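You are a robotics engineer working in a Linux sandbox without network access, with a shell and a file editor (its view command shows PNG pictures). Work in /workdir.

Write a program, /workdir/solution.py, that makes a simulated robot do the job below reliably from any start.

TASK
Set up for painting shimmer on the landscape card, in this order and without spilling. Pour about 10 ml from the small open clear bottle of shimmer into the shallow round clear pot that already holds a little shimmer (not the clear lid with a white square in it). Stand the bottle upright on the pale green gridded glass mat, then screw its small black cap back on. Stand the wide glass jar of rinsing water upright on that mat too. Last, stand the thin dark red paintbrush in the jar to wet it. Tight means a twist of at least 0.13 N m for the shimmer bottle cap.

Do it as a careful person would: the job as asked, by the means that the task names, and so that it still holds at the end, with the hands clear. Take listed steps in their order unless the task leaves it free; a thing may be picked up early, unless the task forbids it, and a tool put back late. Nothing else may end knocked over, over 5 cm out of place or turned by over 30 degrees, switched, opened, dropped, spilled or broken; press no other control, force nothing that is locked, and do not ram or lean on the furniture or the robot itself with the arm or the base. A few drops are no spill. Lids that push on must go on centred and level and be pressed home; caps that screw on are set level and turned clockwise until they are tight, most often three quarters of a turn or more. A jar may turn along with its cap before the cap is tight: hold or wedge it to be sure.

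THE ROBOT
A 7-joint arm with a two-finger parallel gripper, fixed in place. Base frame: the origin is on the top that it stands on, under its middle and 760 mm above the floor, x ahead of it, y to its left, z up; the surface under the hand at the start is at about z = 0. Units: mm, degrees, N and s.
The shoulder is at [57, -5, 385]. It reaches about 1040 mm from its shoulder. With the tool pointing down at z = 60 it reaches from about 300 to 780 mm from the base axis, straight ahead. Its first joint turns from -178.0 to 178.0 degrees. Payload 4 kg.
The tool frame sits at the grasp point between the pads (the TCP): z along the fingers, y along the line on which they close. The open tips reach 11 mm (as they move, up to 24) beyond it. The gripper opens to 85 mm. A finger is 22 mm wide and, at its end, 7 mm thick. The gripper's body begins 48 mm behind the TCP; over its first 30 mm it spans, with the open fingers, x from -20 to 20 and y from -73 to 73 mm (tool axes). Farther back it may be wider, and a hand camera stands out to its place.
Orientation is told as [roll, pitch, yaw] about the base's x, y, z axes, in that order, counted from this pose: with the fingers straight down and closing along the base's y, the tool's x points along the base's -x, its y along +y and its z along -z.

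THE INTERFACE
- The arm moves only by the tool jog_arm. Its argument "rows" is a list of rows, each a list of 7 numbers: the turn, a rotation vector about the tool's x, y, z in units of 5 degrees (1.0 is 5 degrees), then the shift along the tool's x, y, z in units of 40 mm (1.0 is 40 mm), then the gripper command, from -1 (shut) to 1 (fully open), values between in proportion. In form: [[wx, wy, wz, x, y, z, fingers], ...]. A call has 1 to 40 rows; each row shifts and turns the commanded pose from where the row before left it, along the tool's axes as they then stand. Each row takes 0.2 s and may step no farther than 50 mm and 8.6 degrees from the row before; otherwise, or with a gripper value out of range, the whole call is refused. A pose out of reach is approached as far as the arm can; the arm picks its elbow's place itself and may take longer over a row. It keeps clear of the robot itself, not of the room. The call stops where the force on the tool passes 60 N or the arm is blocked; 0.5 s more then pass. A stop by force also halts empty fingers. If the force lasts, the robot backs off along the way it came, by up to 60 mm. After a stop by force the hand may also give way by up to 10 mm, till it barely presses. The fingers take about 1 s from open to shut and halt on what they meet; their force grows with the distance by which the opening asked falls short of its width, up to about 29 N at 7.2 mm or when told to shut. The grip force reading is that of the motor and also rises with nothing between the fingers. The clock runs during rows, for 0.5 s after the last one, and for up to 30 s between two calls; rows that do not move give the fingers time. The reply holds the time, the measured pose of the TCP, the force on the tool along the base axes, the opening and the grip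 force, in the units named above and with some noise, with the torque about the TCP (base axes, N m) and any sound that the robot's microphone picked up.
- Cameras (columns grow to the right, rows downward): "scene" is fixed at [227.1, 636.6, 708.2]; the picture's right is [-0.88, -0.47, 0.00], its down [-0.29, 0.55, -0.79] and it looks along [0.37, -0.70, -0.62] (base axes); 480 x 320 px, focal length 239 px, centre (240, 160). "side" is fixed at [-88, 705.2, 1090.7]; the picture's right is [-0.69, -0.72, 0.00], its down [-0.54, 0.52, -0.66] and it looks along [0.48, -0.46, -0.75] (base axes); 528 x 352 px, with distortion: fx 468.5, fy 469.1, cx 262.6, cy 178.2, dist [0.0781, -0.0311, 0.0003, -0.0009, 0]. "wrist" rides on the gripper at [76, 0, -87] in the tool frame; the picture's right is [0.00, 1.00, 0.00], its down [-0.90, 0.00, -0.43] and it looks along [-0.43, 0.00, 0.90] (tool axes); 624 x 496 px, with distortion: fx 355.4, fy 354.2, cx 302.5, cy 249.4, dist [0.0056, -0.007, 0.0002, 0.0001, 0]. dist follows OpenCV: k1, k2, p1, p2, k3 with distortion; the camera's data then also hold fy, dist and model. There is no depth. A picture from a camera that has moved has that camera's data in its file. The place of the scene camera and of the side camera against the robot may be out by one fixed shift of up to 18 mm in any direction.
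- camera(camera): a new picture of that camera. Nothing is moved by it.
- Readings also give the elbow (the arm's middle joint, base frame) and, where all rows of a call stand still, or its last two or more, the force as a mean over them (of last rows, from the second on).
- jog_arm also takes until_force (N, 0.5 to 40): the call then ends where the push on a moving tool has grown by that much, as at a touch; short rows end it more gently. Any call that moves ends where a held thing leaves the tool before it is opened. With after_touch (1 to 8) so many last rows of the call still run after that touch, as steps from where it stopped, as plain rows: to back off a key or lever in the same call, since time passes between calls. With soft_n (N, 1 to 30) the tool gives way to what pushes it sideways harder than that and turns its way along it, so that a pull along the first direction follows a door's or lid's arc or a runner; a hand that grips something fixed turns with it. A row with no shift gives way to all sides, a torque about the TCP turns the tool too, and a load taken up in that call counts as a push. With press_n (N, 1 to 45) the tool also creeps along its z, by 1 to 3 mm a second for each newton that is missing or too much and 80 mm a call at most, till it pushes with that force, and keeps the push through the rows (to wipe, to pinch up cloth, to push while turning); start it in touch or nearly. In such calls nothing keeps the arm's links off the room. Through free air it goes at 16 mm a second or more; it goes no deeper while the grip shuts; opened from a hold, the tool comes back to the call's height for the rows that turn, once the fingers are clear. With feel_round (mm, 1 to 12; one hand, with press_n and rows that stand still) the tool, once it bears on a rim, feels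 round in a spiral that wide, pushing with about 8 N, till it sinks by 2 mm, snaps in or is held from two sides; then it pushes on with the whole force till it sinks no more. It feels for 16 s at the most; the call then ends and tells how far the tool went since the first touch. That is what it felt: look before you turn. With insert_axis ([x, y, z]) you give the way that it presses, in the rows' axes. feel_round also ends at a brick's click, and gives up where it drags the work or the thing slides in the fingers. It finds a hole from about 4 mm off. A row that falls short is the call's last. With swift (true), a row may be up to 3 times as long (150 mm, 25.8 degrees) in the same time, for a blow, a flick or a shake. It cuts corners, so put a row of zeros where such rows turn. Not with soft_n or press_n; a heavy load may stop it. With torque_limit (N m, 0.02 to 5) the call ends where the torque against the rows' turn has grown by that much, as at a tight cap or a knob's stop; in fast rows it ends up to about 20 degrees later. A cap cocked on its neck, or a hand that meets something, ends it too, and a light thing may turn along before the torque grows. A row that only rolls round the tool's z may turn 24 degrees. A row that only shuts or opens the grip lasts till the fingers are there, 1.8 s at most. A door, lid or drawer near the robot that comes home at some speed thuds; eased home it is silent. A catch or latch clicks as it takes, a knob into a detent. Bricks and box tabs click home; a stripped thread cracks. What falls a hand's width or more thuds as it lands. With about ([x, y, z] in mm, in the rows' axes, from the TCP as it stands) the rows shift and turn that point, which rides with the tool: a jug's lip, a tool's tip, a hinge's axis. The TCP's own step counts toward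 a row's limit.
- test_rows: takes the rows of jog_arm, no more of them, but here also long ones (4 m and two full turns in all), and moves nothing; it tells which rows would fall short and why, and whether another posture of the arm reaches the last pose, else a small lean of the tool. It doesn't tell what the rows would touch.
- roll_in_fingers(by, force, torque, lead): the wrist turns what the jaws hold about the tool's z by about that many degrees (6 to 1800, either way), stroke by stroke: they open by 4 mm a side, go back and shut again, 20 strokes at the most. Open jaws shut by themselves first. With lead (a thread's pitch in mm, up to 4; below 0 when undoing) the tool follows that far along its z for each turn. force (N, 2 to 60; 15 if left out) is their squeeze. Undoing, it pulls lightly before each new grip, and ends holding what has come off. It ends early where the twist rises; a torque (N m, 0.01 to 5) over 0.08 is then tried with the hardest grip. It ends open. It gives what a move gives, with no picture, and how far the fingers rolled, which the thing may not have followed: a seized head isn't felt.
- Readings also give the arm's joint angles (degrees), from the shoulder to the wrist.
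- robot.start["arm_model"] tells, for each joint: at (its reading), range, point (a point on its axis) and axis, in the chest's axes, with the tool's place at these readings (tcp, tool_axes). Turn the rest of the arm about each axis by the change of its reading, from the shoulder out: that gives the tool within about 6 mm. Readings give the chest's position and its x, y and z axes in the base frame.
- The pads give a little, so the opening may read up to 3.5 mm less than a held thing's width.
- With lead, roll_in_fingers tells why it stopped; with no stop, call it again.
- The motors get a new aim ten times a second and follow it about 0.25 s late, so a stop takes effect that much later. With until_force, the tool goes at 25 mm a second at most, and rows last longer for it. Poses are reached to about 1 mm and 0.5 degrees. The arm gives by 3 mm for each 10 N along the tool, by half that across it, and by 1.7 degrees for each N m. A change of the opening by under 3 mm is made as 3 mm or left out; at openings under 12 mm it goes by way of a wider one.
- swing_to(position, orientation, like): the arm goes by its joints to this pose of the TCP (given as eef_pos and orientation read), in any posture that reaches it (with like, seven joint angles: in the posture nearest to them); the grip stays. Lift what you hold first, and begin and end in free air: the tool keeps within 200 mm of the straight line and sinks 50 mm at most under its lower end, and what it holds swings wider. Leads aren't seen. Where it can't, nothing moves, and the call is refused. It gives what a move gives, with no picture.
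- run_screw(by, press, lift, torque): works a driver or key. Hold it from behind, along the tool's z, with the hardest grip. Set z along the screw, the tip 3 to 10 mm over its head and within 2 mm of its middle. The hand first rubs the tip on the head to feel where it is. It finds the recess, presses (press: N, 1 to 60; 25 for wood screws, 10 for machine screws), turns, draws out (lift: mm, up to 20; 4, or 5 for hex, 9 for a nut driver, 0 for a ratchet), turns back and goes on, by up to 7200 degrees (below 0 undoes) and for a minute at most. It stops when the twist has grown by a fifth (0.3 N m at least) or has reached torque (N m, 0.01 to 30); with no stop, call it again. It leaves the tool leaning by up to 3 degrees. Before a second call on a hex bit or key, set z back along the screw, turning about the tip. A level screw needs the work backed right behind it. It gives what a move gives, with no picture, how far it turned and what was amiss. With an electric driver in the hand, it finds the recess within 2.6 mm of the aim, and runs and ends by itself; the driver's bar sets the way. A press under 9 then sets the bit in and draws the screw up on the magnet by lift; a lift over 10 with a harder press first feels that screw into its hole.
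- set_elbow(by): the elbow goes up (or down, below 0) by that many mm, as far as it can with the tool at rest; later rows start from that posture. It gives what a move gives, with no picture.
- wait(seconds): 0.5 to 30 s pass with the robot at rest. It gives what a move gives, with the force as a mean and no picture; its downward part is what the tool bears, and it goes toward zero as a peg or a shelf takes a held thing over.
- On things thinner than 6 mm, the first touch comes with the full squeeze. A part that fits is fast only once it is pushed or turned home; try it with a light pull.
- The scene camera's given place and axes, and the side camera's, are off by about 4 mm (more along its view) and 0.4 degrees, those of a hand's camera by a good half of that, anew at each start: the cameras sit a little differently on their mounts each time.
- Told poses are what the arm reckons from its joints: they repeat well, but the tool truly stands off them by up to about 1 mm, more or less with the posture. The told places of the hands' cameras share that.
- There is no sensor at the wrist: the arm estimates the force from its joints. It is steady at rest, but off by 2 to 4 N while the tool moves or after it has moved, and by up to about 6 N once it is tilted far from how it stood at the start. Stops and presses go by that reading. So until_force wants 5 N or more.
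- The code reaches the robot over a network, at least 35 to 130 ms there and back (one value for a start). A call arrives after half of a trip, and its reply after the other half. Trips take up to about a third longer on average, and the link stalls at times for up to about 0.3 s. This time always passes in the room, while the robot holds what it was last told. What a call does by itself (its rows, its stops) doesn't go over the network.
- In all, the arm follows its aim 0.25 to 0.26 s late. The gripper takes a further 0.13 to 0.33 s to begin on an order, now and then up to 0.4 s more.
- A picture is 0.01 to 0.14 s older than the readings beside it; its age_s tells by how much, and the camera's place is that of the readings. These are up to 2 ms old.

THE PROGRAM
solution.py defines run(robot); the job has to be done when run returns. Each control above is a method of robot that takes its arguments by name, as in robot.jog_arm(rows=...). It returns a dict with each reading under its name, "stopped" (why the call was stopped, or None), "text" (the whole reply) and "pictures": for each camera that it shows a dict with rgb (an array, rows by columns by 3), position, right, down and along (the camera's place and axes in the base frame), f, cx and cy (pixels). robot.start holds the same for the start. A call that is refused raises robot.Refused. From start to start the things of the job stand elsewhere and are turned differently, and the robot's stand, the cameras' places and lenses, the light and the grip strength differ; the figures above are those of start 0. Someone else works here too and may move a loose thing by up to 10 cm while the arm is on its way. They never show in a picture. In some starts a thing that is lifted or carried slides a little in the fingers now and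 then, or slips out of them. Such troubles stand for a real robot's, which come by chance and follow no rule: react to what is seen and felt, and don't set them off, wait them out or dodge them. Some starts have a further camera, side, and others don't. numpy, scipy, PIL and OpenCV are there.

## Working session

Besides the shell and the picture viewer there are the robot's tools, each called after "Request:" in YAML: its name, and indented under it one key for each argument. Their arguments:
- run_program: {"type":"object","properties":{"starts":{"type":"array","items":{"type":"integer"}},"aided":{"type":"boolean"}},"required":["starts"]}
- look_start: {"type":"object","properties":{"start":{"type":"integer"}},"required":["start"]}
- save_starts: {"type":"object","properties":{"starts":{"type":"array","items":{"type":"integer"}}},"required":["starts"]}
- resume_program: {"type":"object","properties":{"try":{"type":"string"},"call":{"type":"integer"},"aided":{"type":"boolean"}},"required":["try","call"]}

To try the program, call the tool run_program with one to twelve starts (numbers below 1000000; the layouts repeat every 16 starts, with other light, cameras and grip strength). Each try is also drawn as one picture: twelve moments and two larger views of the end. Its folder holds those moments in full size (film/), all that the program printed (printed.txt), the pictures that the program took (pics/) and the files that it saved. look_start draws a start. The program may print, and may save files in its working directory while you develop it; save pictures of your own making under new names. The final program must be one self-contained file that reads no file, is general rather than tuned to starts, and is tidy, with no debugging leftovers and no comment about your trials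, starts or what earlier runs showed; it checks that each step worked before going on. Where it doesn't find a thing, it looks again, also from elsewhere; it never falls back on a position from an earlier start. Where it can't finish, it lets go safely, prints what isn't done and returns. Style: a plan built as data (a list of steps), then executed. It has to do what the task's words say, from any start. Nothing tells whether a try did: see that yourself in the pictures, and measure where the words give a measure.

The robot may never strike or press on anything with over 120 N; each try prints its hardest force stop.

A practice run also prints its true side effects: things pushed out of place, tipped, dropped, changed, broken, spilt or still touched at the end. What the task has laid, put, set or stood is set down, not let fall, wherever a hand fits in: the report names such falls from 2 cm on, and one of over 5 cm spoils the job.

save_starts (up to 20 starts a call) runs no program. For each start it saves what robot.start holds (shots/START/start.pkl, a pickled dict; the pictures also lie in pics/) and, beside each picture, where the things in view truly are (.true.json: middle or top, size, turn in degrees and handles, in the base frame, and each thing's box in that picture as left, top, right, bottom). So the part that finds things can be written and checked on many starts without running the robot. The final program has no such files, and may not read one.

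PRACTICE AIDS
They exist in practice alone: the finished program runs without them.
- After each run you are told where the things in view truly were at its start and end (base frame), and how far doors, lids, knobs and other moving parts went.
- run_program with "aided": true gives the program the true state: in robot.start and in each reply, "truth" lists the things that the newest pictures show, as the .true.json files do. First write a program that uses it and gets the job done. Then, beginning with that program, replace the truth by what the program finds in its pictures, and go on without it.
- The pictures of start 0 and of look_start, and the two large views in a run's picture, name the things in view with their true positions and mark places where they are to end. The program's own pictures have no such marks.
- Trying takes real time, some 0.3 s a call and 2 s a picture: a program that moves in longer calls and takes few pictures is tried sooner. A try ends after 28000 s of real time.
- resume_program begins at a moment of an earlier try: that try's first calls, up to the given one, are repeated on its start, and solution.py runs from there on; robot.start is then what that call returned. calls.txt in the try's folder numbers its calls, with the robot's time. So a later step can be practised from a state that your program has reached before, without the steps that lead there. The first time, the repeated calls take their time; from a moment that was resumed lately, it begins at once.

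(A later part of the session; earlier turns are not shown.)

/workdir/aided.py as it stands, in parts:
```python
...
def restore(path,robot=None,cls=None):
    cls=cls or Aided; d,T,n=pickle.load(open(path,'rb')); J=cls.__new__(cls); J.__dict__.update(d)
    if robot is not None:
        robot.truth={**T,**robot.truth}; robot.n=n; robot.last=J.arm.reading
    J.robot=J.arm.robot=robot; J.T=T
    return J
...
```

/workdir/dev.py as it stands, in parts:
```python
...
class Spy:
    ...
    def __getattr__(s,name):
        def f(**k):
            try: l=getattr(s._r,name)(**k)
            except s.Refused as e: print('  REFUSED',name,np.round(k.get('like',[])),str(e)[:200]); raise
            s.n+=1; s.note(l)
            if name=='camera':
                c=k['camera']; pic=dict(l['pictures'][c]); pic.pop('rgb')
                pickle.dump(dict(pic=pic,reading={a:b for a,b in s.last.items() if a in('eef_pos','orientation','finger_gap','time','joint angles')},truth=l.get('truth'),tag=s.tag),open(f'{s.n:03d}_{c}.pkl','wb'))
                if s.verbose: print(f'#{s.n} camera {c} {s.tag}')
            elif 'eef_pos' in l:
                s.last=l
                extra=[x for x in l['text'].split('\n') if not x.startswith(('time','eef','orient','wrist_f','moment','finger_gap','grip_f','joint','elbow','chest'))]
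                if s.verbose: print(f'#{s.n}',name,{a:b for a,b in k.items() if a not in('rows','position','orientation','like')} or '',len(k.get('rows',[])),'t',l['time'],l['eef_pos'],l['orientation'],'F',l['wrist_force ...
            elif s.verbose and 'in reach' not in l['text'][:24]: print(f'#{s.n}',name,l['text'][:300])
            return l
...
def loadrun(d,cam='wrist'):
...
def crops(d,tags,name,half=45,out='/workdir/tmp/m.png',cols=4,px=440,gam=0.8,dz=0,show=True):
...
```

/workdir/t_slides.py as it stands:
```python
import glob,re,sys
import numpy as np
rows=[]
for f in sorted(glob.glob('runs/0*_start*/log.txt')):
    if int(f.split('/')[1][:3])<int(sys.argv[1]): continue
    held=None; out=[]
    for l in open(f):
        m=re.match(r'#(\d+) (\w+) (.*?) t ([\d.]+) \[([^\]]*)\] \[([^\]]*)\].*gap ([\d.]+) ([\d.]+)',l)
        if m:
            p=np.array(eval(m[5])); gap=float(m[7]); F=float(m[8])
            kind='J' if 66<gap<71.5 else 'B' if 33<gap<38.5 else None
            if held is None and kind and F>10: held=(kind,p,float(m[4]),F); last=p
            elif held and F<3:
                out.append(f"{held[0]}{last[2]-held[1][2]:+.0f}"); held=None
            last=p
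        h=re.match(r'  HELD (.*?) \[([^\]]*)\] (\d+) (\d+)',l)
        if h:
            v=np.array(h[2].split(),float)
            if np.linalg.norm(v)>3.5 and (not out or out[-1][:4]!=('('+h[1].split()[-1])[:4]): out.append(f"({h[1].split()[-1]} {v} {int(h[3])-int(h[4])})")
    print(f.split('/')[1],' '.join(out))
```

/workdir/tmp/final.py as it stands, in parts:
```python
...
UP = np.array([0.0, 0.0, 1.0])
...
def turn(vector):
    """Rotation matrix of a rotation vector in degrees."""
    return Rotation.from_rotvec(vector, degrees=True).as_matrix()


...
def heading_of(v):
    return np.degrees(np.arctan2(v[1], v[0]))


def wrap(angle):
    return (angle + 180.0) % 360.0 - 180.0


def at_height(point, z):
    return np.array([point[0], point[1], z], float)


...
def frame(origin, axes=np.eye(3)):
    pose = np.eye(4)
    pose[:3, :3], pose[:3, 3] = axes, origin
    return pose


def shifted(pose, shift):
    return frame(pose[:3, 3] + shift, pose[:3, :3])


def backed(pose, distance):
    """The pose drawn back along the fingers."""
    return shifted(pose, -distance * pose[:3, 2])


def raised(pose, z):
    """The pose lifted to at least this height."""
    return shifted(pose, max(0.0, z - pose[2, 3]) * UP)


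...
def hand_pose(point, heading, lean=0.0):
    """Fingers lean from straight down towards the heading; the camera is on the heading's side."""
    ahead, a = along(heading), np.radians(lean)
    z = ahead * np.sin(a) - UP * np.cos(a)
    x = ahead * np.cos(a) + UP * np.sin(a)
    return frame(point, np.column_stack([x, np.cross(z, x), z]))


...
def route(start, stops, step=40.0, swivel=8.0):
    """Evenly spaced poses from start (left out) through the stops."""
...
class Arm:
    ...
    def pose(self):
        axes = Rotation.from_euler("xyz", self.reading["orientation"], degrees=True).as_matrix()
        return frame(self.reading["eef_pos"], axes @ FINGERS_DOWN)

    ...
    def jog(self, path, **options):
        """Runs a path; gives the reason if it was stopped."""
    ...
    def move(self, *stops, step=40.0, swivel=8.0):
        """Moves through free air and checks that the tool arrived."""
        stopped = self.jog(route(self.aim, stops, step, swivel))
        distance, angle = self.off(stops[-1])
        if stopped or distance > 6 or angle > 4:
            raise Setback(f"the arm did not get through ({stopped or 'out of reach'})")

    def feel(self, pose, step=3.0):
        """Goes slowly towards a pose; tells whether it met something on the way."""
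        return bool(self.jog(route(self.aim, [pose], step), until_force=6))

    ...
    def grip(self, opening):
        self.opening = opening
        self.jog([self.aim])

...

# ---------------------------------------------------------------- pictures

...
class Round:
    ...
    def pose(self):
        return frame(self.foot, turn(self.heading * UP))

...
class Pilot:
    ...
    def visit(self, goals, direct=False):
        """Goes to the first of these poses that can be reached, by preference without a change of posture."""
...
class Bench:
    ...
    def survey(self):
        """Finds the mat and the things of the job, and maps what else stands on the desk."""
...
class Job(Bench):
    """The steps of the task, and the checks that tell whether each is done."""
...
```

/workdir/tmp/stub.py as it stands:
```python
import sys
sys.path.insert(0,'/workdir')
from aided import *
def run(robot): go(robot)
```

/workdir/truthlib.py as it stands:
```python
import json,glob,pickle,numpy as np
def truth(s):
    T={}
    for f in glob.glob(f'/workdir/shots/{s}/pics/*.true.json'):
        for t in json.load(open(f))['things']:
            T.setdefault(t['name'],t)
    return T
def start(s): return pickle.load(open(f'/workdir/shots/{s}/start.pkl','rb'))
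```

```bash
cd /workdir && for s in 112 123 124; do echo "== $s"; tail -52 runs/031_start$s/calls.txt | awk '{printf "%s:%s:%s ", $1,$2,substr($4,1,4)}'; echo; ls runs/031_start$s/pics | tail -12 | tr '\n' ' '; done; ls runs/031_start112 runs/031_start112/film
```

```text
== 112
174:336.0:came 175:336.3:test 176:338.1:jog_ 177:338.1:came 178:339.5:test 179:341.7:jog_ 180:341.7:came 181:343.6:jog_ 182:344.5:jog_ 183:346.1:jog_ 184:347.3:jog_ 185:348.1:jog_ 186:349.6:jog_ 187:350.0:test 188:350.1:test 189:351.2:jog_ 190:353.9:jog_ 191:355.4:wait 192:356.8:jog_ 193:358.6:jog_ 194:360.3:jog_ 195:360.4:test 196:363.4:jog_ 197:363.4:came 198:363.9:test 199:366.7:jog_ 200:366.7:came 201:368.5:jog_ 202:369.6:jog_ 203:371.2:jog_ 204:372.4:jog_ 205:373.2:jog_ 206:374.9:jog_ 207:375.3:test 208:376.5:jog_ 209:385.0:jog_ 210:385.8:jog_ 211:386.5:jog_ 212:386.6:came 213:390.4:jog_ 214:392.6:jog_ 215:395.1:jog_ 216:396.3:jog_ 217:397.4:jog_ 218:399.2:jog_ 219:401.0:jog_ 220:401.0:test 221:404.4:jog_ 222:404.4:came 223:404.6:test 224:406.9:jog_ 225:407.0:came 
212_wrist.json 212_wrist.png 230_wrist.json 230_wrist.png 233_wrist.json 233_wrist.png 246_wrist.json 246_wrist.png 256_wrist.json 256_wrist.png 260_wrist.json 260_wrist.png == 123
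210:443.7:jog_ 211:443.8:came 212:444.2:test 213:446.6:jog_ 214:446.8:came 215:449.0:jog_ 216:467.2:swin 217:467.3:test 218:469.3:jog_ 219:469.5:came 220:471.4:jog_ 221:472.6:jog_ 222:474.5:jog_ 223:475.8:jog_ 224:476.7:jog_ 225:478.2:jog_ 226:478.5:test 227:479.8:jog_ 228:481.6:wait 229:483.0:jog_ 230:484.9:jog_ 231:486.7:jog_ 232:487.0:test 233:488.3:jog_ 234:488.5:came 235:489.0:test 236:490.5:jog_ 237:490.7:came 238:492.5:jog_ 239:493.8:jog_ 240:495.5:jog_ 241:496.7:jog_ 242:497.6:jog_ 243:499.0:jog_ 244:499.4:test 245:500.8:jog_ 246:507.0:jog_ 247:507.9:jog_ 248:508.0:came 249:511.9:jog_ 250:514.1:jog_ 251:516.7:jog_ 252:518.0:jog_ 253:519.0:jog_ 254:520.9:jog_ 255:522.5:jog_ 256:522.7:test 257:524.7:jog_ 258:524.9:came 259:525.0:test 260:529.3:jog_ 261:529.4:came 
256_wrist.json 256_wrist.png 271_wrist.json 271_wrist.png 274_wrist.json 274_wrist.png 286_wrist.json 286_wrist.png 297_wrist.json 297_wrist.png 300_wrist.json 300_wrist.png == 124
182:365.1:jog_ 183:366.5:jog_ 184:367.3:jog_ 185:368.7:jog_ 186:370.3:wait 187:371.7:jog_ 188:373.5:jog_ 189:375.1:jog_ 190:375.2:test 191:376.6:jog_ 192:376.7:came 193:377.0:test 194:379.2:jog_ 195:379.3:came 196:380.6:jog_ 197:391.3:swin 198:391.4:test 199:393.4:jog_ 200:393.5:came 201:393.9:test 202:395.8:jog_ 203:395.8:came 204:397.9:jog_ 205:411.2:swin 206:411.3:test 207:413.0:jog_ 208:413.1:came 209:414.9:jog_ 210:415.9:jog_ 211:417.5:jog_ 212:418.8:jog_ 213:419.6:jog_ 214:421.0:jog_ 215:421.3:test 216:421.5:test 217:422.7:jog_ 218:429.2:jog_ 219:430.1:jog_ 220:430.1:came 221:434.0:jog_ 222:436.2:jog_ 223:438.8:jog_ 224:440.0:jog_ 225:441.2:jog_ 226:443.0:jog_ 227:444.8:jog_ 228:444.9:test 229:449.5:jog_ 230:449.6:came 231:449.8:test 232:452.9:jog_ 233:452.9:came 
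234_wrist.json 234_wrist.png 237_wrist.json 237_wrist.png 243_wrist.json 243_wrist.png 255_wrist.json 255_wrist.png 266_wrist.json 266_wrist.png 269_wrist.json 269_wrist.png runs/031_start112:
calls.txt
film
film.png
pics
printed.txt
solution.py

runs/031_start112/film:
00_0s.png
01_19s.png
02_55s.png
03_78s.png
04_111s.png
05_133s.png
06_171s.png
07_204s.png
08_245s.png
09_292s.png
10_360s.png
11_407s.png
```

View /workdir/runs/031_start123/film.png

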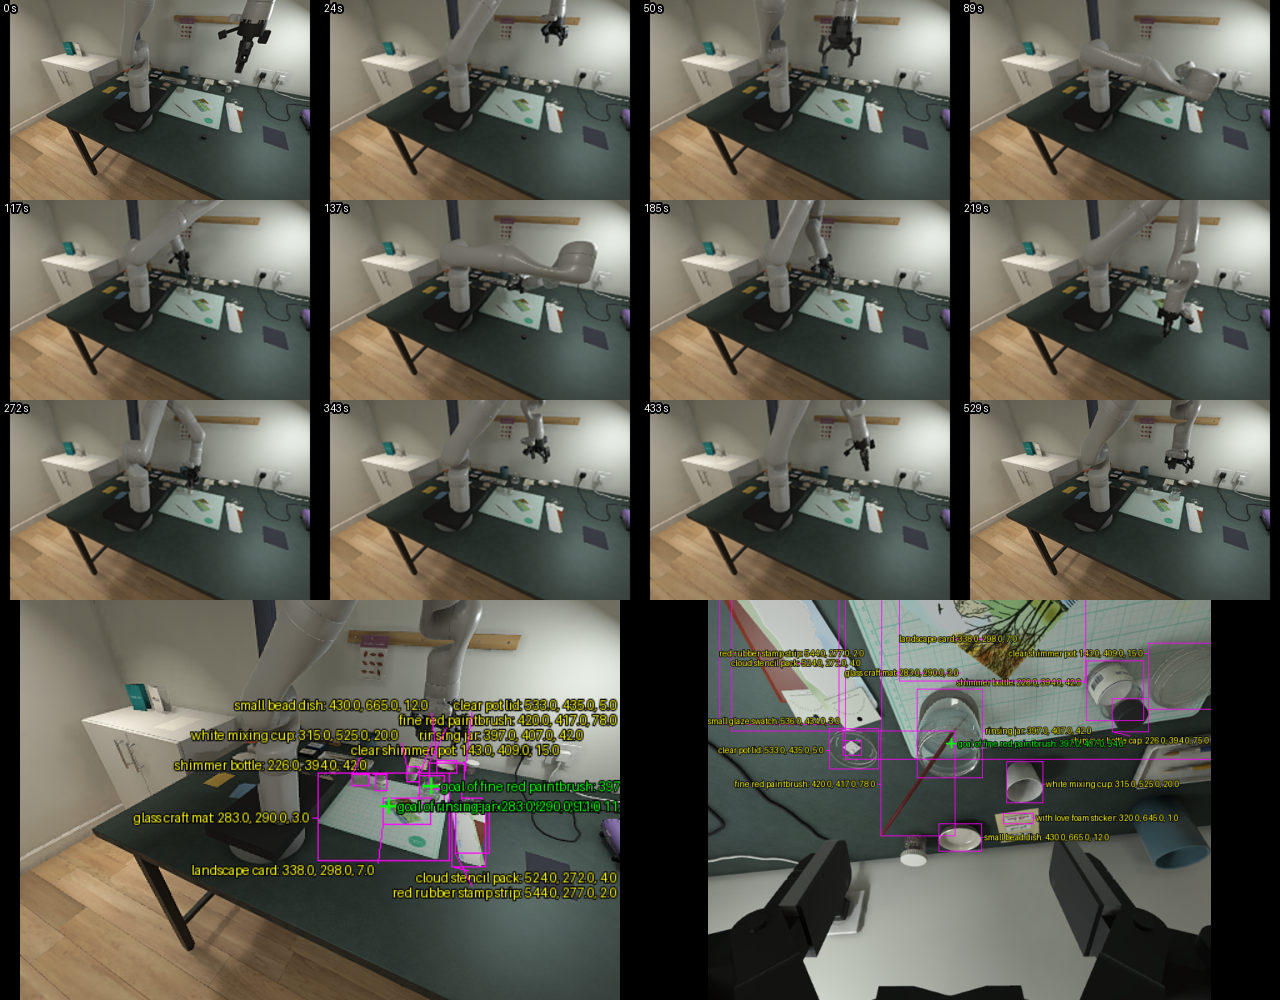

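```bash
cd /workdir && cp solution.py old/final_031.py && cp tmp/stub.py solution.py
```

```text
(no output)
```

Request:
run_program:
  starts: [112,123,124,116,117,120]
  aided: true

```text
start 112: the program ran to its end; ended at 519 s after 247 calls; force stops 0; side effects: none; picture: runs/032_start112/film.png
truly, at the start (base frame, mm): shimmer bottle middle [727.0, 102.0, 37.0], turned 4.0 degrees; clear shimmer pot middle [464.0, 205.0, 15.0], turned 30.0 degrees; glass craft mat middle [370.0, 111.0, 3.0], turned -45.0 degrees; rinsing jar middle [632.0, 446.0, 37.0], turned -133.0 degrees; fine red paintbrush middle [279.0, 144.0, 7.0], turned 4.0 degrees; sealed leaf stamp pack middle [508.0, 565.0, 390.0], turned -45.0 degrees; white mixing cup middle [559.0, 255.0, 20.0], turned -45.0 degrees; peach pastel lid middle [289.0, 407.0, 12.0], turned 58.0 degrees; brush pot middle [498.0, 513.0, 48.0], turned -45.0 degrees; blue paintbrush middle [355.0, 455.0, 9.0], turned -45.0 degrees; peach pastel pan middle [289.0, 407.0, 7.0], turned 58.0 degrees; white brush tray middle [371.0, 470.0, 7.0], turned -45.0 degrees; yellow paintbrush middle [382.0, 481.0, 8.0], turned -45.0 degrees; landscape card middle [415.0, 78.0, 7.0], turned -91.0 degrees; ochre pastel lid middle [229.0, 338.0, 12.0], turned 41.0 degrees; with love foam sticker middle [647.0, 336.0, 1.0], turned -42.0 degrees
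truly, at the end (base frame, mm): shimmer bottle middle [382.0, 235.0, 42.0], turned -34.0 degrees; clear shimmer pot middle [464.0, 205.0, 15.0], turned 30.0 degrees; glass craft mat middle [370.0, 111.0, 3.0], turned -45.0 degrees; rinsing jar middle [531.0, 117.0, 42.0], turned -174.0 degrees; fine red paintbrush middle [549.0, 100.0, 78.0], turned 136.0 degrees; cloud stencil pack middle [527.0, -72.0, 4.0], turned -36.0 degrees; landscape card middle [415.0, 78.0, 7.0], turned -91.0 degrees; red rubber stamp strip middle [545.0, -82.0, 2.0], turned -54.0 degrees; clear pot lid middle [649.0, 37.0, 5.0], turned -179.0 degrees; small glaze swatch middle [650.0, 34.0, 3.0], turned -16.0 degrees; shimmer bottle cap middle [382.0, 235.0, 75.0], turned -151.0 degrees; white mixing cup middle [559.0, 255.0, 20.0], turned -45.0 degrees; navy card middle [608.0, -268.0, 0.0], turned 41.0 degrees; bead jar lid middle [810.0, 216.0, 44.0], turned -45.0 degrees; small bead dish middle [739.0, 273.0, 12.0], turned -45.0 degrees; with love foam sticker middle [647.0, 336.0, 1.0], turned -42.0 degrees
survey #32 48s; pour #79 157s; stand_bottle #79 0s; Setback: the shimmer bottle is not to be seen in its place.; seat_cap #137 132s; screw_cap #179 97s; stand_jar #212 125s; wet_brush #247 72s

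start 123: the program ran to its end; ended at 462 s after 207 calls; force stops 0; side effects: none; picture: runs/032_start123/film.png
truly, at the start (base frame, mm): shimmer bottle middle [475.0, 560.0, 37.0], turned 8.0 degrees; clear shimmer pot middle [143.0, 409.0, 15.0], turned 157.0 degrees; glass craft mat middle [283.0, 290.0, 3.0], turned 0.0 degrees; rinsing jar middle [214.0, 607.0, 37.0], turned -158.0 degrees; fine red paintbrush middle [226.0, 191.0, 7.0], turned 148.0 degrees; shimmer bottle cap middle [400.0, 30.0, 7.0], turned 0.0 degrees; red rubber stamp strip middle [544.0, 277.0, 2.0], turned -9.0 degrees; cloud stencil pack middle [524.0, 272.0, 4.0], turned 9.0 degrees; landscape card middle [338.0, 298.0, 7.0], turned -46.0 degrees
truly, at the end (base frame, mm): shimmer bottle middle [232.0, 395.0, 42.0], turned -67.0 degrees; clear shimmer pot middle [143.0, 409.0, 15.0], turned 157.0 degrees; glass craft mat middle [283.0, 290.0, 3.0], turned 0.0 degrees; rinsing jar middle [397.0, 407.0, 42.0], turned -156.0 degrees; fine red paintbrush middle [420.0, 416.0, 78.0], turned -157.0 degrees; shimmer bottle cap middle [232.0, 395.0, 75.0], turned 76.0 degrees; landscape card middle [338.0, 298.0, 7.0], turned -46.0 degrees; white mixing cup middle [315.0, 525.0, 20.0], turned 0.0 degrees; cloud stencil pack middle [524.0, 272.0, 4.0], turned 9.0 degrees; red rubber stamp strip middle [544.0, 277.0, 2.0], turned -9.0 degrees; clear pot lid middle [533.0, 435.0, 5.0], turned -134.0 degrees; small glaze swatch middle [536.0, 434.0, 3.0], turned 28.0 degrees; ochre pastel lid middle [23.0, 351.0, 12.0], turned 86.0 degrees; ochre pastel pan middle [23.0, 351.0, 7.0], turned 86.0 degrees; with love foam sticker middle [320.0, 645.0, 1.0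], turned 3.0 degrees; peach pastel lid middle [17.0, 442.0, 12.0], turned 103.0 degrees
survey #32 45s; pour #77 141s; stand_bottle #77 0s; seat_cap #103 50s; screw_cap #145 111s; stand_jar #175 246s; wet_brush #207 54s

start 124: the program ran to its end; ended at 554 s after 270 calls; force stops 0; side effects: none; picture: runs/032_start124/film.png
truly, at the start (base frame, mm): shimmer bottle middle [429.0, 623.0, 37.0], turned 34.0 degrees; clear shimmer pot middle [466.0, 473.0, 15.0], turned 53.0 degrees; glass craft mat middle [333.0, 390.0, 3.0], turned 0.0 degrees; rinsing jar middle [261.0, 733.0, 37.0], turned 116.0 degrees; fine red paintbrush middle [384.0, 230.0, 7.0], turned 10.0 degrees; shimmer bottle cap middle [450.0, 130.0, 7.0], turned 0.0 degrees
truly, at the end (base frame, mm): shimmer bottle middle [361.0, 516.0, 42.0], turned -66.0 degrees; clear shimmer pot middle [466.0, 473.0, 15.0], turned 53.0 degrees; glass craft mat middle [333.0, 390.0, 3.0], turned 0.0 degrees; rinsing jar middle [219.0, 508.0, 42.0], turned 116.0 degrees; fine red paintbrush middle [195.0, 515.0, 78.0], turned -15.0 degrees; ochre pastel lid middle [73.0, 451.0, 12.0], turned 86.0 degrees; ochre pastel pan middle [73.0, 451.0, 7.0], turned 86.0 degrees; peach pastel lid middle [67.0, 542.0, 12.0], turned 103.0 degrees; peach pastel pan middle [67.0, 542.0, 7.0], turned 103.0 degrees; shimmer bottle cap middle [361.0, 516.0, 75.0], turned 102.0 degrees; blue paintbrush middle [80.0, 623.0, 9.0], turned 0.0 degrees; empty cellophane sleeve middle [1.0, 342.0, 1.0], its own corners [[-24.0, 269.0, 0.0], [58.0, 289.0, 1.0], [26.0, 415.0, 2.0], [-56.0, 395.0, 2.0]], 100% lying open; white brush tray middle [80.0, 645.0, 7.0], turned 0.0 degrees; yellow paintbrush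 middle [80.0, 660.0, 8.0], turned 0.0 degrees; landscape card middle [388.0, 398.0, 7.0], turned -46.0 degrees; blank card middle [-125.0, 490.0, 0.0], turned 88.0 degrees
survey #34 56s; pour #116 225s; stand_bottle #116 0s; seat_cap #142 60s; Setback: the cap is not tight yet.; screw_cap #209 150s; stand_jar #237 48s; wet_brush #270 62s

start 116: the program ran to its end; ended at 494 s after 243 calls; force stops 0; side effects: none; picture: runs/032_start116/film.png
truly, at the start (base frame, mm): shimmer bottle middle [578.0, 170.0, 37.0], turned 7.0 degrees; clear shimmer pot middle [379.0, 509.0, 15.0], turned -153.0 degrees; glass craft mat middle [290.0, 467.0, 3.0], turned -90.0 degrees; rinsing jar middle [574.0, 527.0, 37.0], turned -142.0 degrees; fine red paintbrush middle [317.0, 598.0, 7.0], turned 176.0 degrees; purple heat tool plug middle [738.0, 65.0, 110.0], turned -90.0 degrees; clamp lamp plug middle [738.0, -50.0, 110.0], turned -90.0 degrees; bead jar lid middle [675.0, 230.0, 44.0], turned -90.0 degrees; small glaze swatch middle [434.0, 214.0, 3.0], turned -62.0 degrees; clear pot lid middle [435.0, 217.0, 5.0], turned 136.0 degrees; heat tool switch middle [372.0, -150.0, 59.0], slid to 0.0 (shut 0.0, open 12.0); bead jar middle [675.0, 230.0, 23.0], turned -90.0 degrees; purple heat tool cord middle [491.0, -127.0, 6.0]; purple heat tool middle [352.0, -150.0, 28.0], turned 180.0 degrees
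truly, at the end (base frame, mm): shimmer bottle middle [425.0, 432.0, 42.0], turned -166.0 degrees; clear shimmer pot middle [379.0, 509.0, 15.0], turned -153.0 degrees; glass craft mat middle [290.0, 467.0, 3.0], turned -90.0 degrees; rinsing jar middle [222.0, 494.0, 42.0], turned -142.0 degrees; fine red paintbrush middle [246.0, 488.0, 78.0], turned 162.0 degrees; landscape card middle [298.0, 412.0, 7.0], turned -136.0 degrees; shimmer bottle cap middle [425.0, 432.0, 75.0], turned 117.0 degrees; cloud stencil pack middle [272.0, 226.0, 4.0], turned -81.0 degrees; red rubber stamp strip middle [277.0, 206.0, 2.0], turned -99.0 degrees; ochre pastel lid middle [351.0, 727.0, 12.0], turned -4.0 degrees; ochre pastel pan middle [351.0, 727.0, 7.0], turned -4.0 degrees; empty cellophane sleeve middle [242.0, 799.0, 1.0], its own corners [[169.0, 824.0, 0.0], [190.0, 742.0, 1.0], [316.0, 774.0, 2.0], [295.0, 856.0, 2.0]], 100% lying open
truly, parts that move: heat tool switch slides from 0 (shut) to 12 (open) mm: 0 at the start, 0 to 0 on the way, 0 at the end
survey #36 60s; Setback: the bottle has slid in the fingers.; pour #114 173s; stand_bottle #114 0s; seat_cap #140 49s; screw_cap #180 89s; stand_jar #208 257s; wet_brush #243 56s

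start 117: the program ran to its end; ended at 467 s after 211 calls; force stops 0; side effects: none; picture: runs/032_start117/film.png
truly, at the start (base frame, mm): shimmer bottle middle [619.0, 683.0, 37.0], turned -116.0 degrees; clear shimmer pot middle [190.0, 441.0, 15.0], turned -158.0 degrees; glass craft mat middle [283.0, 390.0, 3.0], turned 0.0 degrees; rinsing jar middle [209.0, 777.0, 37.0], turned -61.0 degrees; fine red paintbrush middle [235.0, 261.0, 7.0], turned -147.0 degrees; sealed leaf stamp pack middle [60.0, 808.0, 390.0], turned 0.0 degrees; peach pastel lid middle [17.0, 542.0, 12.0], turned 103.0 degrees; peach pastel pan middle [17.0, 542.0, 7.0], turned 103.0 degrees; ochre pastel lid middle [23.0, 451.0, 12.0], turned 86.0 degrees; ochre pastel pan middle [23.0, 451.0, 7.0], turned 86.0 degrees; blue paintbrush middle [30.0, 623.0, 9.0], turned 0.0 degrees; white brush tray middle [30.0, 645.0, 7.0], turned 0.0 degrees; yellow paintbrush middle [30.0, 660.0, 8.0], turned 0.0 degrees; brush pot middle [90.0, 765.0, 48.0], turned 0.0 degrees; empty cellophane sleeve middle [-49.0, 342.0, 1.0], its own corners [[-74.0, 269.0, 0.0], [8.0, 289.0, 1.0], [-24.0, 415.0, 2.0], [-106.0, 395.0, 2.0]], 100% lying open; white mixing cup middle [315.0, 625.0, 20.0], turned 0.0 degrees
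truly, at the end (base frame, mm): shimmer bottle middle [226.0, 511.0, 42.0], turned 157.0 degrees; clear shimmer pot middle [190.0, 441.0, 15.0], turned -158.0 degrees; glass craft mat middle [283.0, 390.0, 3.0], turned 0.0 degrees; rinsing jar middle [419.0, 451.0, 42.0], turned -22.0 degrees; fine red paintbrush middle [442.0, 461.0, 78.0], turned -160.0 degrees; landscape card middle [338.0, 398.0, 7.0], turned -46.0 degrees; shimmer bottle cap middle [226.0, 511.0, 75.0], turned -134.0 degrees; cloud stencil pack middle [524.0, 372.0, 4.0], turned 9.0 degrees; red rubber stamp strip middle [544.0, 377.0, 2.0], turned -9.0 degrees; clear pot lid middle [533.0, 535.0, 5.0], turned -134.0 degrees; small glaze swatch middle [536.0, 534.0, 3.0], turned 28.0 degrees; white mixing cup middle [315.0, 625.0, 20.0], turned 0.0 degrees; ochre pastel lid middle [23.0, 451.0, 12.0], turned 86.0 degrees; ochre pastel pan middle [23.0, 451.0, 7.0], turned 86.0 degrees; navy card middle [720.0, 290.0, 0.0], turned 86.0 degrees
survey #34 57s; pour #79 160s; stand_bottle #79 0s; seat_cap #107 64s; screw_cap #149 102s; stand_jar #179 152s; wet_brush #211 62s

start 120: the program ran to its end; ended at 516 s after 239 calls; force stops 0; side effects: none; picture: runs/032_start120/film.png
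truly, at the start (base frame, mm): shimmer bottle middle [520.0, 579.0, 37.0], turned 93.0 degrees; clear shimmer pot middle [193.0, 440.0, 15.0], turned -108.0 degrees; glass craft mat middle [283.0, 290.0, 3.0], turned 0.0 degrees; rinsing jar middle [223.0, 561.0, 37.0], turned 84.0 degrees; fine red paintbrush middle [252.0, 176.0, 7.0], turned -143.0 degrees; sealed leaf stamp pack middle [60.0, 708.0, 390.0], turned 0.0 degrees; white mixing cup middle [315.0, 525.0, 20.0], turned 0.0 degrees; peach pastel lid middle [17.0, 442.0, 12.0], turned 103.0 degrees; peach pastel pan middle [17.0, 442.0, 7.0], turned 103.0 degrees; ochre pastel lid middle [23.0, 351.0, 12.0], turned 86.0 degrees; blue paintbrush middle [30.0, 523.0, 9.0], turned 0.0 degrees; brush pot middle [90.0, 665.0, 48.0], turned 0.0 degrees; ochre pastel pan middle [23.0, 351.0, 7.0], turned 86.0 degrees; white brush tray middle [30.0, 545.0, 7.0], turned 0.0 degrees; yellow paintbrush middle [30.0, 560.0, 8.0], turned 0.0 degrees; landscape card middle [338.0, 298.0, 7.0], turned -46.0 degrees
truly, at the end (base frame, mm): shimmer bottle middle [248.0, 372.0, 42.0], turned 13.0 degrees; clear shimmer pot middle [193.0, 440.0, 15.0], turned -108.0 degrees; glass craft mat middle [283.0, 290.0, 3.0], turned 0.0 degrees; rinsing jar middle [392.0, 405.0, 42.0], turned 84.0 degrees; fine red paintbrush middle [415.0, 415.0, 78.0], turned -160.0 degrees; shimmer bottle cap middle [248.0, 372.0, 75.0], turned -180.0 degrees; landscape card middle [338.0, 298.0, 7.0], turned -46.0 degrees; cloud stencil pack middle [524.0, 272.0, 4.0], turned 9.0 degrees; red rubber stamp strip middle [544.0, 277.0, 2.0], turned -9.0 degrees; white mixing cup middle [315.0, 525.0, 20.0], turned 0.0 degrees; clear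 pot lid middle [533.0, 435.0, 5.0], turned -134.0 degrees; small glaze swatch middle [536.0, 434.0, 3.0], turned 28.0 degrees; with love foam sticker middle [320.0, 645.0, 1.0], turned 3.0 degrees; ochre pastel lid middle [23.0, 351.0, 12.0], turned 86.0 degrees; ochre pastel pan middle [23.0, 351.0, 7.0], turned 86.0 degrees; small bead dish middle [430.0, 665.0, 12.0], turned 0.0 degrees
survey #34 46s; pour #83 153s; stand_bottle #83 0s; seat_cap #110 53s; screw_cap #152 94s; stand_jar #184 292s; Setback: the red paintbrush is not in the fingers.; wet_brush #239 83s
```

```bash
cd /workdir && short(){ sed -E 's/ q \[[^]]*\]//; s/ M \[[^]]*\]//; s/mean force.*//; s/jog_arm //' | cut -c1-150; }; grep -B9 "not in the fingers" runs/032_start120/log.txt | head -10 | short; echo; for f in runs/03[02]_start*/log.txt runs/029_start*/log.txt; do grep -A8 "wet_brush:reach_for" $f | grep -oE "gap [0-9.]+ [0-9.]+" | tail -2 | tr '\n' ' ' | sed 's/gap //g'; echo -n '| '; done; echo; grep -B5 "not to be seen" runs/032_start112/log.txt | head -6 | short; grep -E "NOTE (turned|cap top|level|tilt)|YAW|HELD shimmer bottle " runs/032_start124/log.txt | tr '\n' ';' | sed 's/  NOTE//g; s/  HELD shimmer bottle//g' | cut -c1-900; echo;  grep -B3 "has slid" runs/032_start116/log.txt | head -4 | short; python t_slides.py 32
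```

```text
#191  6 t 435.1 [274.7, 193.2, 116.8] [0.1, -0.1, -142.4] F [-0.9, -0.6, 0.7] gap 85.1 0.1
#192 camera wrist wet_brush:reach_for
  SPOT paintbrush 8 ok  [-0.8  0.4]
#193  1 t 437.0 [274.8, 193.3, 116.9] [0.1, 0.0, -142.4] F [-0.9, -0.6, 0.6] gap 21.5 0.0 
#194  2 t 438.1 [274.3, 194.2, 57.2] [0.1, -0.1, -142.4] F [-3.2, -0.8, -0.2] gap 21.5 0.0
#195 {'until_force': 10} 6 t 440.0 [274.6, 194.1, 31.5] [0.1, -0.1, -142.4] F [-2.0, -0.3, 1.4] gap 21.5 0.0
#196 {'until_force': 6} 3 t 441.1 [274.3, 193.9, 29.6] [0.1, 0.0, -142.4] F [-2.7, -0.5, 1.6] gap 21.5 0.0 stopped in row 3: the force on the tool cha
#197  1 t 441.9 [274.3, 193.9, 29.6] [0.1, 0.0, -142.4] F [-2.6, -0.5, 1.3] gap 21.5 0.0
#198  1 t 443.3 [274.3, 193.9, 29.6] [0.1, -0.1, -142.4] F [-2.7, -0.2, 0.6] gap 0.0 16.0 
Setback: the red paintbrush is not in the fingers.

| 4.5 21.7 4.5 21.7 | 4.4 19.6 4.4 19.6 | | 4.5 36.7 4.5 36.5 | | 4.4 32.2 4.4 32.5 | 4.4 40.1 4.4 40.5 | 4.4 34.3 4.4 34.6 | 4.4 41.2 4.4 40.5 | 4.3 26.6 4.3 26.8 | 4.5 35.2 4.5 35.5 | 4.5 33.7 4.5 32.9 | 4.4 38.4 4.4 38.1 | 4.4 20.6 4.4 20.7 | 4.1 16.5 4.1 16.2 | 4.3 25.1 4.3 24.5 | 4.3 39.0 4.3 39.8 | | 4.5 21.4 4.5 21.6 | | 4.4 34.3 4.4 34.6 | 4.4 32.6 4.4 32.2 | 4.4 40.1 4.4 39.8 | | 4.3 39.4 4.3 39.3 | 4.3 20.4 4.3 20.8 | 4.3 26.1 4.3 26.9 | 4.6 25.1 4.6 25.7 | 4.5 35.5 4.5 35.5 | 
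#96  1 t 188.5 [407.4, 248.3, 122.4] [-0.1, 7.8, 23.5] F [-0.6, 0.3, 1.0] gap 25.5 37.3
#97 camera wrist seat_cap:bring
  HELD cap [ 0.  -0.5 -0.1] 0 0
  NOTE bring shimmer bottle 0.55
  SPOT bottle 130.0 MISS [0.5, 0.15] [0.7 0.2]
Setback: the shimmer bottle is not to be seen in its place.
 level 39.18 poured 0.0; [-0.1 -0.1 -0.1] 0 0; [ 0.5 -0.4  0.5] 0 0; [ 0.5 -0.4  0.5] 0 0; [0.8 0.4 0.1] 50 50; tilt 82.72 82.5; level 30.06 poured 8.47; [-0.2 -0.2 -0.3] 0 0; [ 0.1 -0.1 -0.7] 0 0; [ 0.1 -0.1 -0.7] 0 0; [-0.7 -0.4 -0.4] 50 50; tilt 83.36 83.0; level 28.73 poured 9.71;  YAW -168.0 192.0;  YAW -174.0 126.0; cap top 101.1 0.0;  YAW 80.0 170.0;  YAW 140.0 170.0; cap top 101.3 0.0;  YAW -26.0 193.0;  YAW -65.0 192.0; turned 41.0 0.0;

  SPOT pot 20 ok [0.73] [ 0. -0.]
#64 camera wrist pour:check_grip
  HELD shimmer bottle [-3.5 -0.6 -1.9] 1 0
Setback: the bottle has slid in the fingers.
032_start112 B+5 J+5
032_start116 (bottle [-3.5 -0.6 -1.9] 1) B+8 B+0 J+5
032_start117 B+6 (cap [-2.2 -0.7 -3.3] 0) J+5
032_start120 B+4 J+5
032_start123 B+5 (cap [ 1.3  0.6 -4.4] 0) J+8
032_start124 B+5 B-0 J+5
```

```bash
cd /workdir && python - <<'E'
import re,glob
for f in sorted(glob.glob('runs/029_start*/log.txt')+glob.glob('runs/03[02]_start*/log.txt')):
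    L=open(f).read().split('\n')
    for i,l in enumerate(L):
        if 'wet_brush:reach_for' in l:
            R=[re.match(r'#\d+ jog_arm (.*?) t [\d.]+ (\[[^\]]*\]) (\[[^\]]*\]) F (\[[^\]]*\]).*gap ([\d.]+) ([\d.]+)',x) for x in L[i+4:i+8]]
            print(f.split('/')[1][1:].replace('_start','/'),' '.join(f"{eval(m[2])[2]:.1f}({eval(m[4])[2]:.0f}){'s' if 'stopped' in x else ''}" for m,x in zip(R,L[i+4:i+8]) if m),R[-1] and R[-1][5],R[-1] and round(max(map(abs,eval(R[-1][3])[:2]))),end=' | ')
from dev import *
crops('runs/032_start120',None,'fine red paintbrush',show=False)
L=[x for x in loadrun('runs/032_start120') if x['tag'].startswith('wet_brush') and 'fine red paintbrush' in x['T']]
print([(x['n'],x['T']['fine red paintbrush']['centre'],x['T']['fine red paintbrush']['yaw']) for x in L])
E
```

```text
29/1 31.5(1) 29.0(1)s 29.0(1) 29.2(0) 4.5 0 | 29/13 32.1(2) 29.7(2)s 29.6(2) 29.8(2) 4.4 0 | 29/15 31.6(2) 29.2(2)s 29.2(1) 29.2(1) 4.4 0 | 29/2 32.0(0) 29.0(1)s 29.0(1) 29.2(0) 4.4 0 | 29/4 31.0(3) 29.5(3)s 29.5(2) 29.5(1) 4.3 0 | 29/5 31.7(0) 28.9(0)s 28.9(0) 29.1(1) 4.3 0 | 29/7 32.1(2) 28.7(7) 28.8(1) 28.9(0) 4.3 0 | 29/8 31.6(-2) 29.1(-2)s 29.1(-2) 29.3(-3) 4.6 0 | 29/9 31.8(1) 29.0(0)s 29.0(0) 29.1(0) 4.5 0 | 30/1 31.8(-1) 29.2(1)s 29.0(-0) 29.1(-0) 4.5 0 | 30/10 32.0(-0) 28.6(1)s 28.6(1) 28.7(1) 4.4 0 | 30/12 32.3(-2) 29.0(-1)s 29.1(-1) 29.2(-1) 4.5 0 | 30/15 32.0(-0) 29.1(1)s 29.1(0) 29.2(-0) 4.4 0 | 30/2 31.4(1) 28.8(2)s 28.8(2) 29.0(2) 4.4 0 | 30/3 31.6(0) 29.0(-1)s 29.0(-1) 29.1(-1) 4.4 0 | 30/6 32.1(2) 29.2(3)s 29.2(2) 29.4(3) 4.4 0 | 30/7 31.8(1) 28.9(1)s 28.9(1) 29.1(3) 4.3 0 | 30/9 32.4(0) 29.0(1)s 29.0(0) 29.2(1) 4.5 0 | 32/112 31.7(2) 30.3(2)s 30.4(2) 30.4(1) 4.5 4 | 32/116 32.0(2) 29.0(2)s 29.0(2) 29.1(2) 4.4 0 | 32/117 31.5(0) 28.7(1)s 28.7(0) 29.0(1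) 4.4 0 | 32/120 31.5(1) 29.6(2)s 29.6(1) 29.6(1) 0.0 0 | 32/120 32.1(-0) 29.6(1)s 29.6(0) 29.7(0) 4.1 0 | 32/123 32.8(1) 29.3(0)s 29.3(0) 29.3(0) 4.3 0 | 32/124 32.4(3) 29.0(3)s 29.0(3) 29.1(2) 4.3 0 | [(187, [252.0, 176.0, 7.0], -143.0), (192, [252.0, 176.0, 7.0], -143.0), (205, [185.0, 190.0, 7.0], -153.0), (210, [185.0, 190.0, 7.0], -153.0), (215, [185.0, 190.0, 7.0], -153.0), (226, [309.0, 374.0, 101.0], -159.0), (236, [415.0, 415.0, 78.0], -160.0), (239, [415.0, 415.0, 78.0], -160.0)]/workdir/cam0.py:14: RuntimeWarning: overflow encountered in cast
  u=s.px(P).astype(np.float32)
```

```bash
cd /workdir && cat > exp2.py <<'E'
from aided import *
def trial(J,r,dz,reach,soft,side=0):
    arm=J.arm; r.camera(camera='wrist'); t=r.truth['fine red paintbrush']; b=J.brush
    b.foot=at_height(t['centre'],5); b.heading=t['yaw']+180
    hand=b.pose@frame([reach-89,side,0])@hand_pose((24-2.5+3)*UP,0.0)
    if abs(wrap(heading_of(hand[:3,0])-heading_of(arm.aim[:3,0])))>90: hand=hand@frame([0,0,0],turn([0,0,180]))
    arm.move(backed(hand,25)); arm.jog(route(arm.aim,[hand],5),until_force=10); arm.feel(shifted(arm.aim,-7*UP)); z0=arm.pose[2,3]; f0=arm.reading['wrist_force'][2]
    arm.jog([shifted(arm.pose,dz*UP)]*2); z1=arm.pose[2,3]; f1=arm.reading['wrist_force'][2]
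    if soft: arm.grip(8)
    arm.grip(0); g0=arm.gap; f2=arm.reading['wrist_force'][2]; z2=arm.pose[2,3]; here=arm.pose
    arm.jog(route(arm.aim,[shifted(here,20*UP)],6)); g1=arm.gap
    arm.jog(route(arm.aim,[shifted(here,[50,30,20]),shifted(here,20*UP)],12)); g2=arm.gap
    arm.jog(route(arm.aim,[shifted(here,0.5*UP)],6)); arm.grip(22); arm.jog(route(arm.aim,[shifted(here,70*UP)],25))
    return f"dz{dz} r{reach} s{soft} y{side} z {z1-z0:+.1f} {z2-z0:+.1f} F {f1-f0:+.0f} {f2-f0:+.0f} gap {g0} {g1} {g2}"+(' BAD' if min(g0,g1,g2)<3 else '')
def run_exp(robot,variants):
    r=Spy(robot,False); J=Job(r); arm=J.arm
    for c in robot.start['pictures']: r.camera(camera=c)
    if 'fine red paintbrush' not in r.truth: J.survey()
    t=r.truth['fine red paintbrush']; h=t['yaw']+180
    if abs(wrap(h-heading_of(t['centre'])))>90: h+=180
    J.pilot.visit([hand_pose(at_height(t['centre'],150),h)]); arm.grip(22)
    f=open('exp.txt','w')
    for v in variants:
        try: print(trial(J,r,*v),file=f,flush=True)
        except Exception as e: print(v,repr(e),file=f,flush=True); arm.aim=arm.pose; arm.grip(22); arm.jog(route(arm.aim,[raised(arm.aim,100)]))
    print('ok')
E
cat > solution.py <<'E'
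import sys; sys.path.insert(0,'/workdir')
from exp2 import *
def run(robot): run_exp(robot,[(dz,118,soft,side) for side in (0,2) for dz in (-1,0,0.5,1,1.5,2) for soft in (0,1)])
E
grep -n "heading" truthlib.py | head -5; python - <<'E'
from aided import *
J=restore('runs/032_start120/state_survey.pkl'); print(J.brush.heading,J.T['fine red paintbrush'])
E
```

```text
37.3475394134513 {'name': 'fine red paintbrush', 'centre': [252.0, 176.0, 7.0], 'size': [178.0, 5.0, 5.0], 'yaw': -143.0, 'tilt': 0, 'foot_top_z': [4.0, 11.0]}
```

Request:
run_program:
  starts: [120,124]
  aided: true

```text
start 120: the program ran to its end; ended at 376 s after 284 calls; force stops 0; side effects: none; picture: runs/033_start120/film.png
truly, at the start (base frame, mm): shimmer bottle middle [520.0, 579.0, 37.0], turned 93.0 degrees; clear shimmer pot middle [193.0, 440.0, 15.0], turned -108.0 degrees; glass craft mat middle [283.0, 290.0, 3.0], turned 0.0 degrees; rinsing jar middle [223.0, 561.0, 37.0], turned 84.0 degrees; fine red paintbrush middle [252.0, 176.0, 7.0], turned -143.0 degrees; sealed leaf stamp pack middle [60.0, 708.0, 390.0], turned 0.0 degrees; white mixing cup middle [315.0, 525.0, 20.0], turned 0.0 degrees; peach pastel lid middle [17.0, 442.0, 12.0], turned 103.0 degrees; peach pastel pan middle [17.0, 442.0, 7.0], turned 103.0 degrees; ochre pastel lid middle [23.0, 351.0, 12.0], turned 86.0 degrees; blue paintbrush middle [30.0, 523.0, 9.0], turned 0.0 degrees; brush pot middle [90.0, 665.0, 48.0], turned 0.0 degrees; ochre pastel pan middle [23.0, 351.0, 7.0], turned 86.0 degrees; white brush tray middle [30.0, 545.0, 7.0], turned 0.0 degrees; yellow paintbrush middle [30.0, 560.0, 8.0], turned 0.0 degrees; landscape card middle [338.0, 298.0,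 7.0], turned -46.0 degrees
truly, at the end (base frame, mm): shimmer bottle middle [520.0, 579.0, 37.0], turned 93.0 degrees; clear shimmer pot middle [193.0, 440.0, 15.0], turned -108.0 degrees; glass craft mat middle [283.0, 290.0, 3.0], turned 0.0 degrees; rinsing jar middle [223.0, 561.0, 37.0], turned 84.0 degrees; fine red paintbrush middle [300.0, 195.0, 7.0], turned -146.0 degrees; landscape card middle [332.0, 305.0, 7.0], turned -47.0 degrees; shimmer bottle cap middle [400.0, 30.0, 7.0], turned 0.0 degrees; cloud stencil pack middle [524.0, 272.0, 4.0], turned 9.0 degrees; red rubber stamp strip middle [544.0, 277.0, 2.0], turned -9.0 degrees; clear pot lid middle [533.0, 435.0, 5.0], turned -134.0 degrees; small glaze swatch middle [536.0, 434.0, 3.0], turned 28.0 degrees; white mixing cup middle [315.0, 525.0, 20.0], turned 0.0 degrees; ochre pastel lid middle [23.0, 351.0, 12.0], turned 86.0 degrees; ochre pastel pan middle [23.0, 351.0, 7.0], turned 86.0 degrees; empty cellophane sleeve middle [-49.0, 242.0, 1.0], its own corners [[-74.0, 169.0, 0.0], [8.0, 189.0, 1.0], [-24.0, 315.0, 2.0], [-106.0, 295.0, 2.0]], 100% lying open; peach pastel lid middle [17.0, 442.0, 12.0], turned 103.0 degrees
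ok

start 124: the program ran to its end; ended at 370 s after 282 calls; force stops 1, the hardest at 60 N; side effects: none; picture: runs/033_start124/film.png
truly, at the start (base frame, mm): shimmer bottle middle [429.0, 623.0, 37.0], turned 34.0 degrees; clear shimmer pot middle [466.0, 473.0, 15.0], turned 53.0 degrees; glass craft mat middle [333.0, 390.0, 3.0], turned 0.0 degrees; rinsing jar middle [261.0, 733.0, 37.0], turned 116.0 degrees; fine red paintbrush middle [384.0, 230.0, 7.0], turned 10.0 degrees; shimmer bottle cap middle [450.0, 130.0, 7.0], turned 0.0 degrees
truly, at the end (base frame, mm): shimmer bottle middle [429.0, 623.0, 37.0], turned 34.0 degrees; clear shimmer pot middle [466.0, 473.0, 15.0], turned 53.0 degrees; glass craft mat middle [333.0, 390.0, 3.0], turned 0.0 degrees; rinsing jar middle [261.0, 733.0, 37.0], turned 116.0 degrees; fine red paintbrush middle [382.0, 239.0, 7.0], turned 29.0 degrees; shimmer bottle cap middle [450.0, 130.0, 7.0], turned 0.0 degrees; landscape card middle [388.0, 398.0, 7.0], turned -46.0 degrees; cloud stencil pack middle [574.0, 372.0, 4.0], turned 9.0 degrees; red rubber stamp strip middle [594.0, 377.0, 2.0], turned -9.0 degrees; ochre pastel lid middle [73.0, 451.0, 12.0], turned 86.0 degrees; ochre pastel pan middle [73.0, 451.0, 7.0], turned 86.0 degrees; empty cellophane sleeve middle [1.0, 342.0, 1.0], its own corners [[-24.0, 269.0, 0.0], [58.0, 289.0, 1.0], [26.0, 415.0, 2.0], [-56.0, 395.0, 2.0]], 100% lying open; clear pot lid middle [583.0, 535.0, 5.0], turned -134.0 degrees; small glaze swatch middle [586.0, 534.0, 3.0], turned 28.0 degrees; white mixing cup middle [365.0, 625.0, 20.0], turned 0.0 degrees; navy card middle [770.0, 290.0, 0.0], turned 86.0 degrees
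ok
```

```bash
cd /workdir && paste runs/033_start120/exp.txt runs/033_start124/exp.txt | cut -c1-170
```

```text
dz-1 r118 s0 y0 z -0.1 +0.0 F +2 +2 gap 4.4 4.4 4.4	dz-1 r118 s0 y0 z +0.0 +0.1 F +2 +3 gap 4.3 4.3 4.3
dz-1 r118 s1 y0 z +0.0 +0.1 F +2 +3 gap 4.4 4.4 4.4	dz-1 r118 s1 y0 z +0.0 +0.1 F +2 +2 gap 4.3 4.3 4.3
dz0 r118 s0 y0 z +0.0 +0.1 F -0 +0 gap 4.4 4.4 4.4	dz0 r118 s0 y0 z +0.0 +0.2 F -0 +0 gap 4.3 4.3 4.3
dz0 r118 s1 y0 z +0.0 +0.2 F -0 -1 gap 4.4 4.4 4.4	dz0 r118 s1 y0 z +0.0 +0.2 F -0 -0 gap 4.3 4.3 4.3
dz0.5 r118 s0 y0 z +0.0 +0.1 F +0 -0 gap 4.4 4.4 4.4	dz0.5 r118 s0 y0 z +0.0 +0.2 F -0 -0 gap 4.3 4.3 4.3
dz0.5 r118 s1 y0 z +0.0 +0.2 F -1 -2 gap 4.4 4.4 0.0 BAD	dz0.5 r118 s1 y0 z +0.0 +0.2 F -0 -0 gap 4.3 4.3 4.3
dz1 r118 s0 y0 z +1.1 +1.0 F -1 -1 gap 4.4 4.4 4.4	dz1 r118 s0 y0 z +0.9 +0.8 F -1 -1 gap 4.3 4.3 4.3
dz1 r118 s1 y0 z +1.1 +1.0 F -1 -0 gap 4.4 4.4 4.4	dz1 r118 s1 y0 z +1.0 +1.0 F -1 -1 gap 4.3 4.3 4.3
dz1.5 r118 s0 y0 z +1.1 +1.1 F -2 -2 gap 4.4 4.4 4.4	dz1.5 r118 s0 y0 z +1.5 +1.5 F -0 -0 gap 3.9 3.9 3.9
dz1.5 r118 s1 y0 z +0.9 +1.8 F -1 -1 gap 4.4 4.4 4.4	dz1.5 r118 s1 y0 z +1.3 +1.3 F -0 -0 gap 3.9 3.9 3.9
dz2 r118 s0 y0 z +2.0 +2.0 F -0 -0 gap 4.4 0.0 0.0 BAD	dz2 r118 s0 y0 z +1.9 +4.0 F -1 +3 gap 0.0 0.0 0.0 BAD
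dz2 r118 s1 y0 z +2.2 +3.8 F -3 +2 gap 0.0 0.0 0.0 BAD	dz2 r118 s1 y0 z +1.9 +3.8 F -1 +3 gap 0.0 0.0 0.0 BAD
dz-1 r118 s0 y2 z +0.0 +0.0 F +3 +5 gap 4.4 4.4 4.4	dz-1 r118 s0 y2 z -0.1 +0.0 F +2 +2 gap 4.3 4.3 4.3
dz-1 r118 s1 y2 z -0.1 +0.0 F +5 +4 gap 4.4 4.4 4.4	dz-1 r118 s1 y2 z +0.0 +0.1 F +2 +2 gap 4.3 4.3 4.3
dz0 r118 s0 y2 z +0.0 +0.1 F -0 -1 gap 4.4 4.4 4.4	dz0 r118 s0 y2 z +0.0 +0.1 F -0 +0 gap 4.3 4.3 4.3
dz0 r118 s1 y2 z +0.0 +0.2 F -0 -2 gap 4.4 4.4 4.4	dz0 r118 s1 y2 z +0.0 +0.2 F -0 -1 gap 4.3 4.3 4.3
dz0.5 r118 s0 y2 z +0.0 +0.1 F -0 -0 gap 4.4 4.4 4.4	dz0.5 r118 s0 y2 z +0.0 +0.2 F -0 +0 gap 4.3 4.3 4.3
dz0.5 r118 s1 y2 z +0.1 +0.3 F -2 -2 gap 4.4 4.4 4.4	dz0.5 r118 s1 y2 z +0.1 +0.3 F +0 +0 gap 4.3 4.3 4.3
dz1 r118 s0 y2 z +0.7 +0.7 F -2 -2 gap 4.4 4.4 0.0 BAD	dz1 r118 s0 y2 z +0.9 +1.0 F -1 -1 gap 4.3 4.3 4.3
dz1 r118 s1 y2 z +1.1 +3.7 F -2 +6 gap 0.0 0.0 0.0 BAD	dz1 r118 s1 y2 z +1.0 +1.1 F -1 -2 gap 4.3 4.3 4.3
dz1.5 r118 s0 y2 z +1.1 +2.2 F -1 +3 gap 3.0 0.0 0.0 BAD	dz1.5 r118 s0 y2 z +0.7 +0.8 F -0 -1 gap 4.3 4.3 0.0 BAD
dz1.5 r118 s1 y2 z +1.1 +2.0 F -1 +3 gap 3.3 0.0 0.0 BAD	dz1.5 r118 s1 y2 z +1.2 +3.9 F -0 +6 gap 0.0 0.0 0.0 BAD
dz2 r118 s0 y2 z +2.2 +3.9 F -1 +4 gap 0.0 0.0 0.0 BAD	dz2 r118 s0 y2 z +2.1 +4.0 F -1 +3 gap 0.0 0.0 0.0 BAD
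dz2 r118 s1 y2 z +2.1 +4.0 F -1 +4 gap 0.0 0.0 0.0 BAD	dz2 r118 s1 y2 z +2.1 +3.7 F -1 +4 gap 0.0 0.0 0.0 BAD
```

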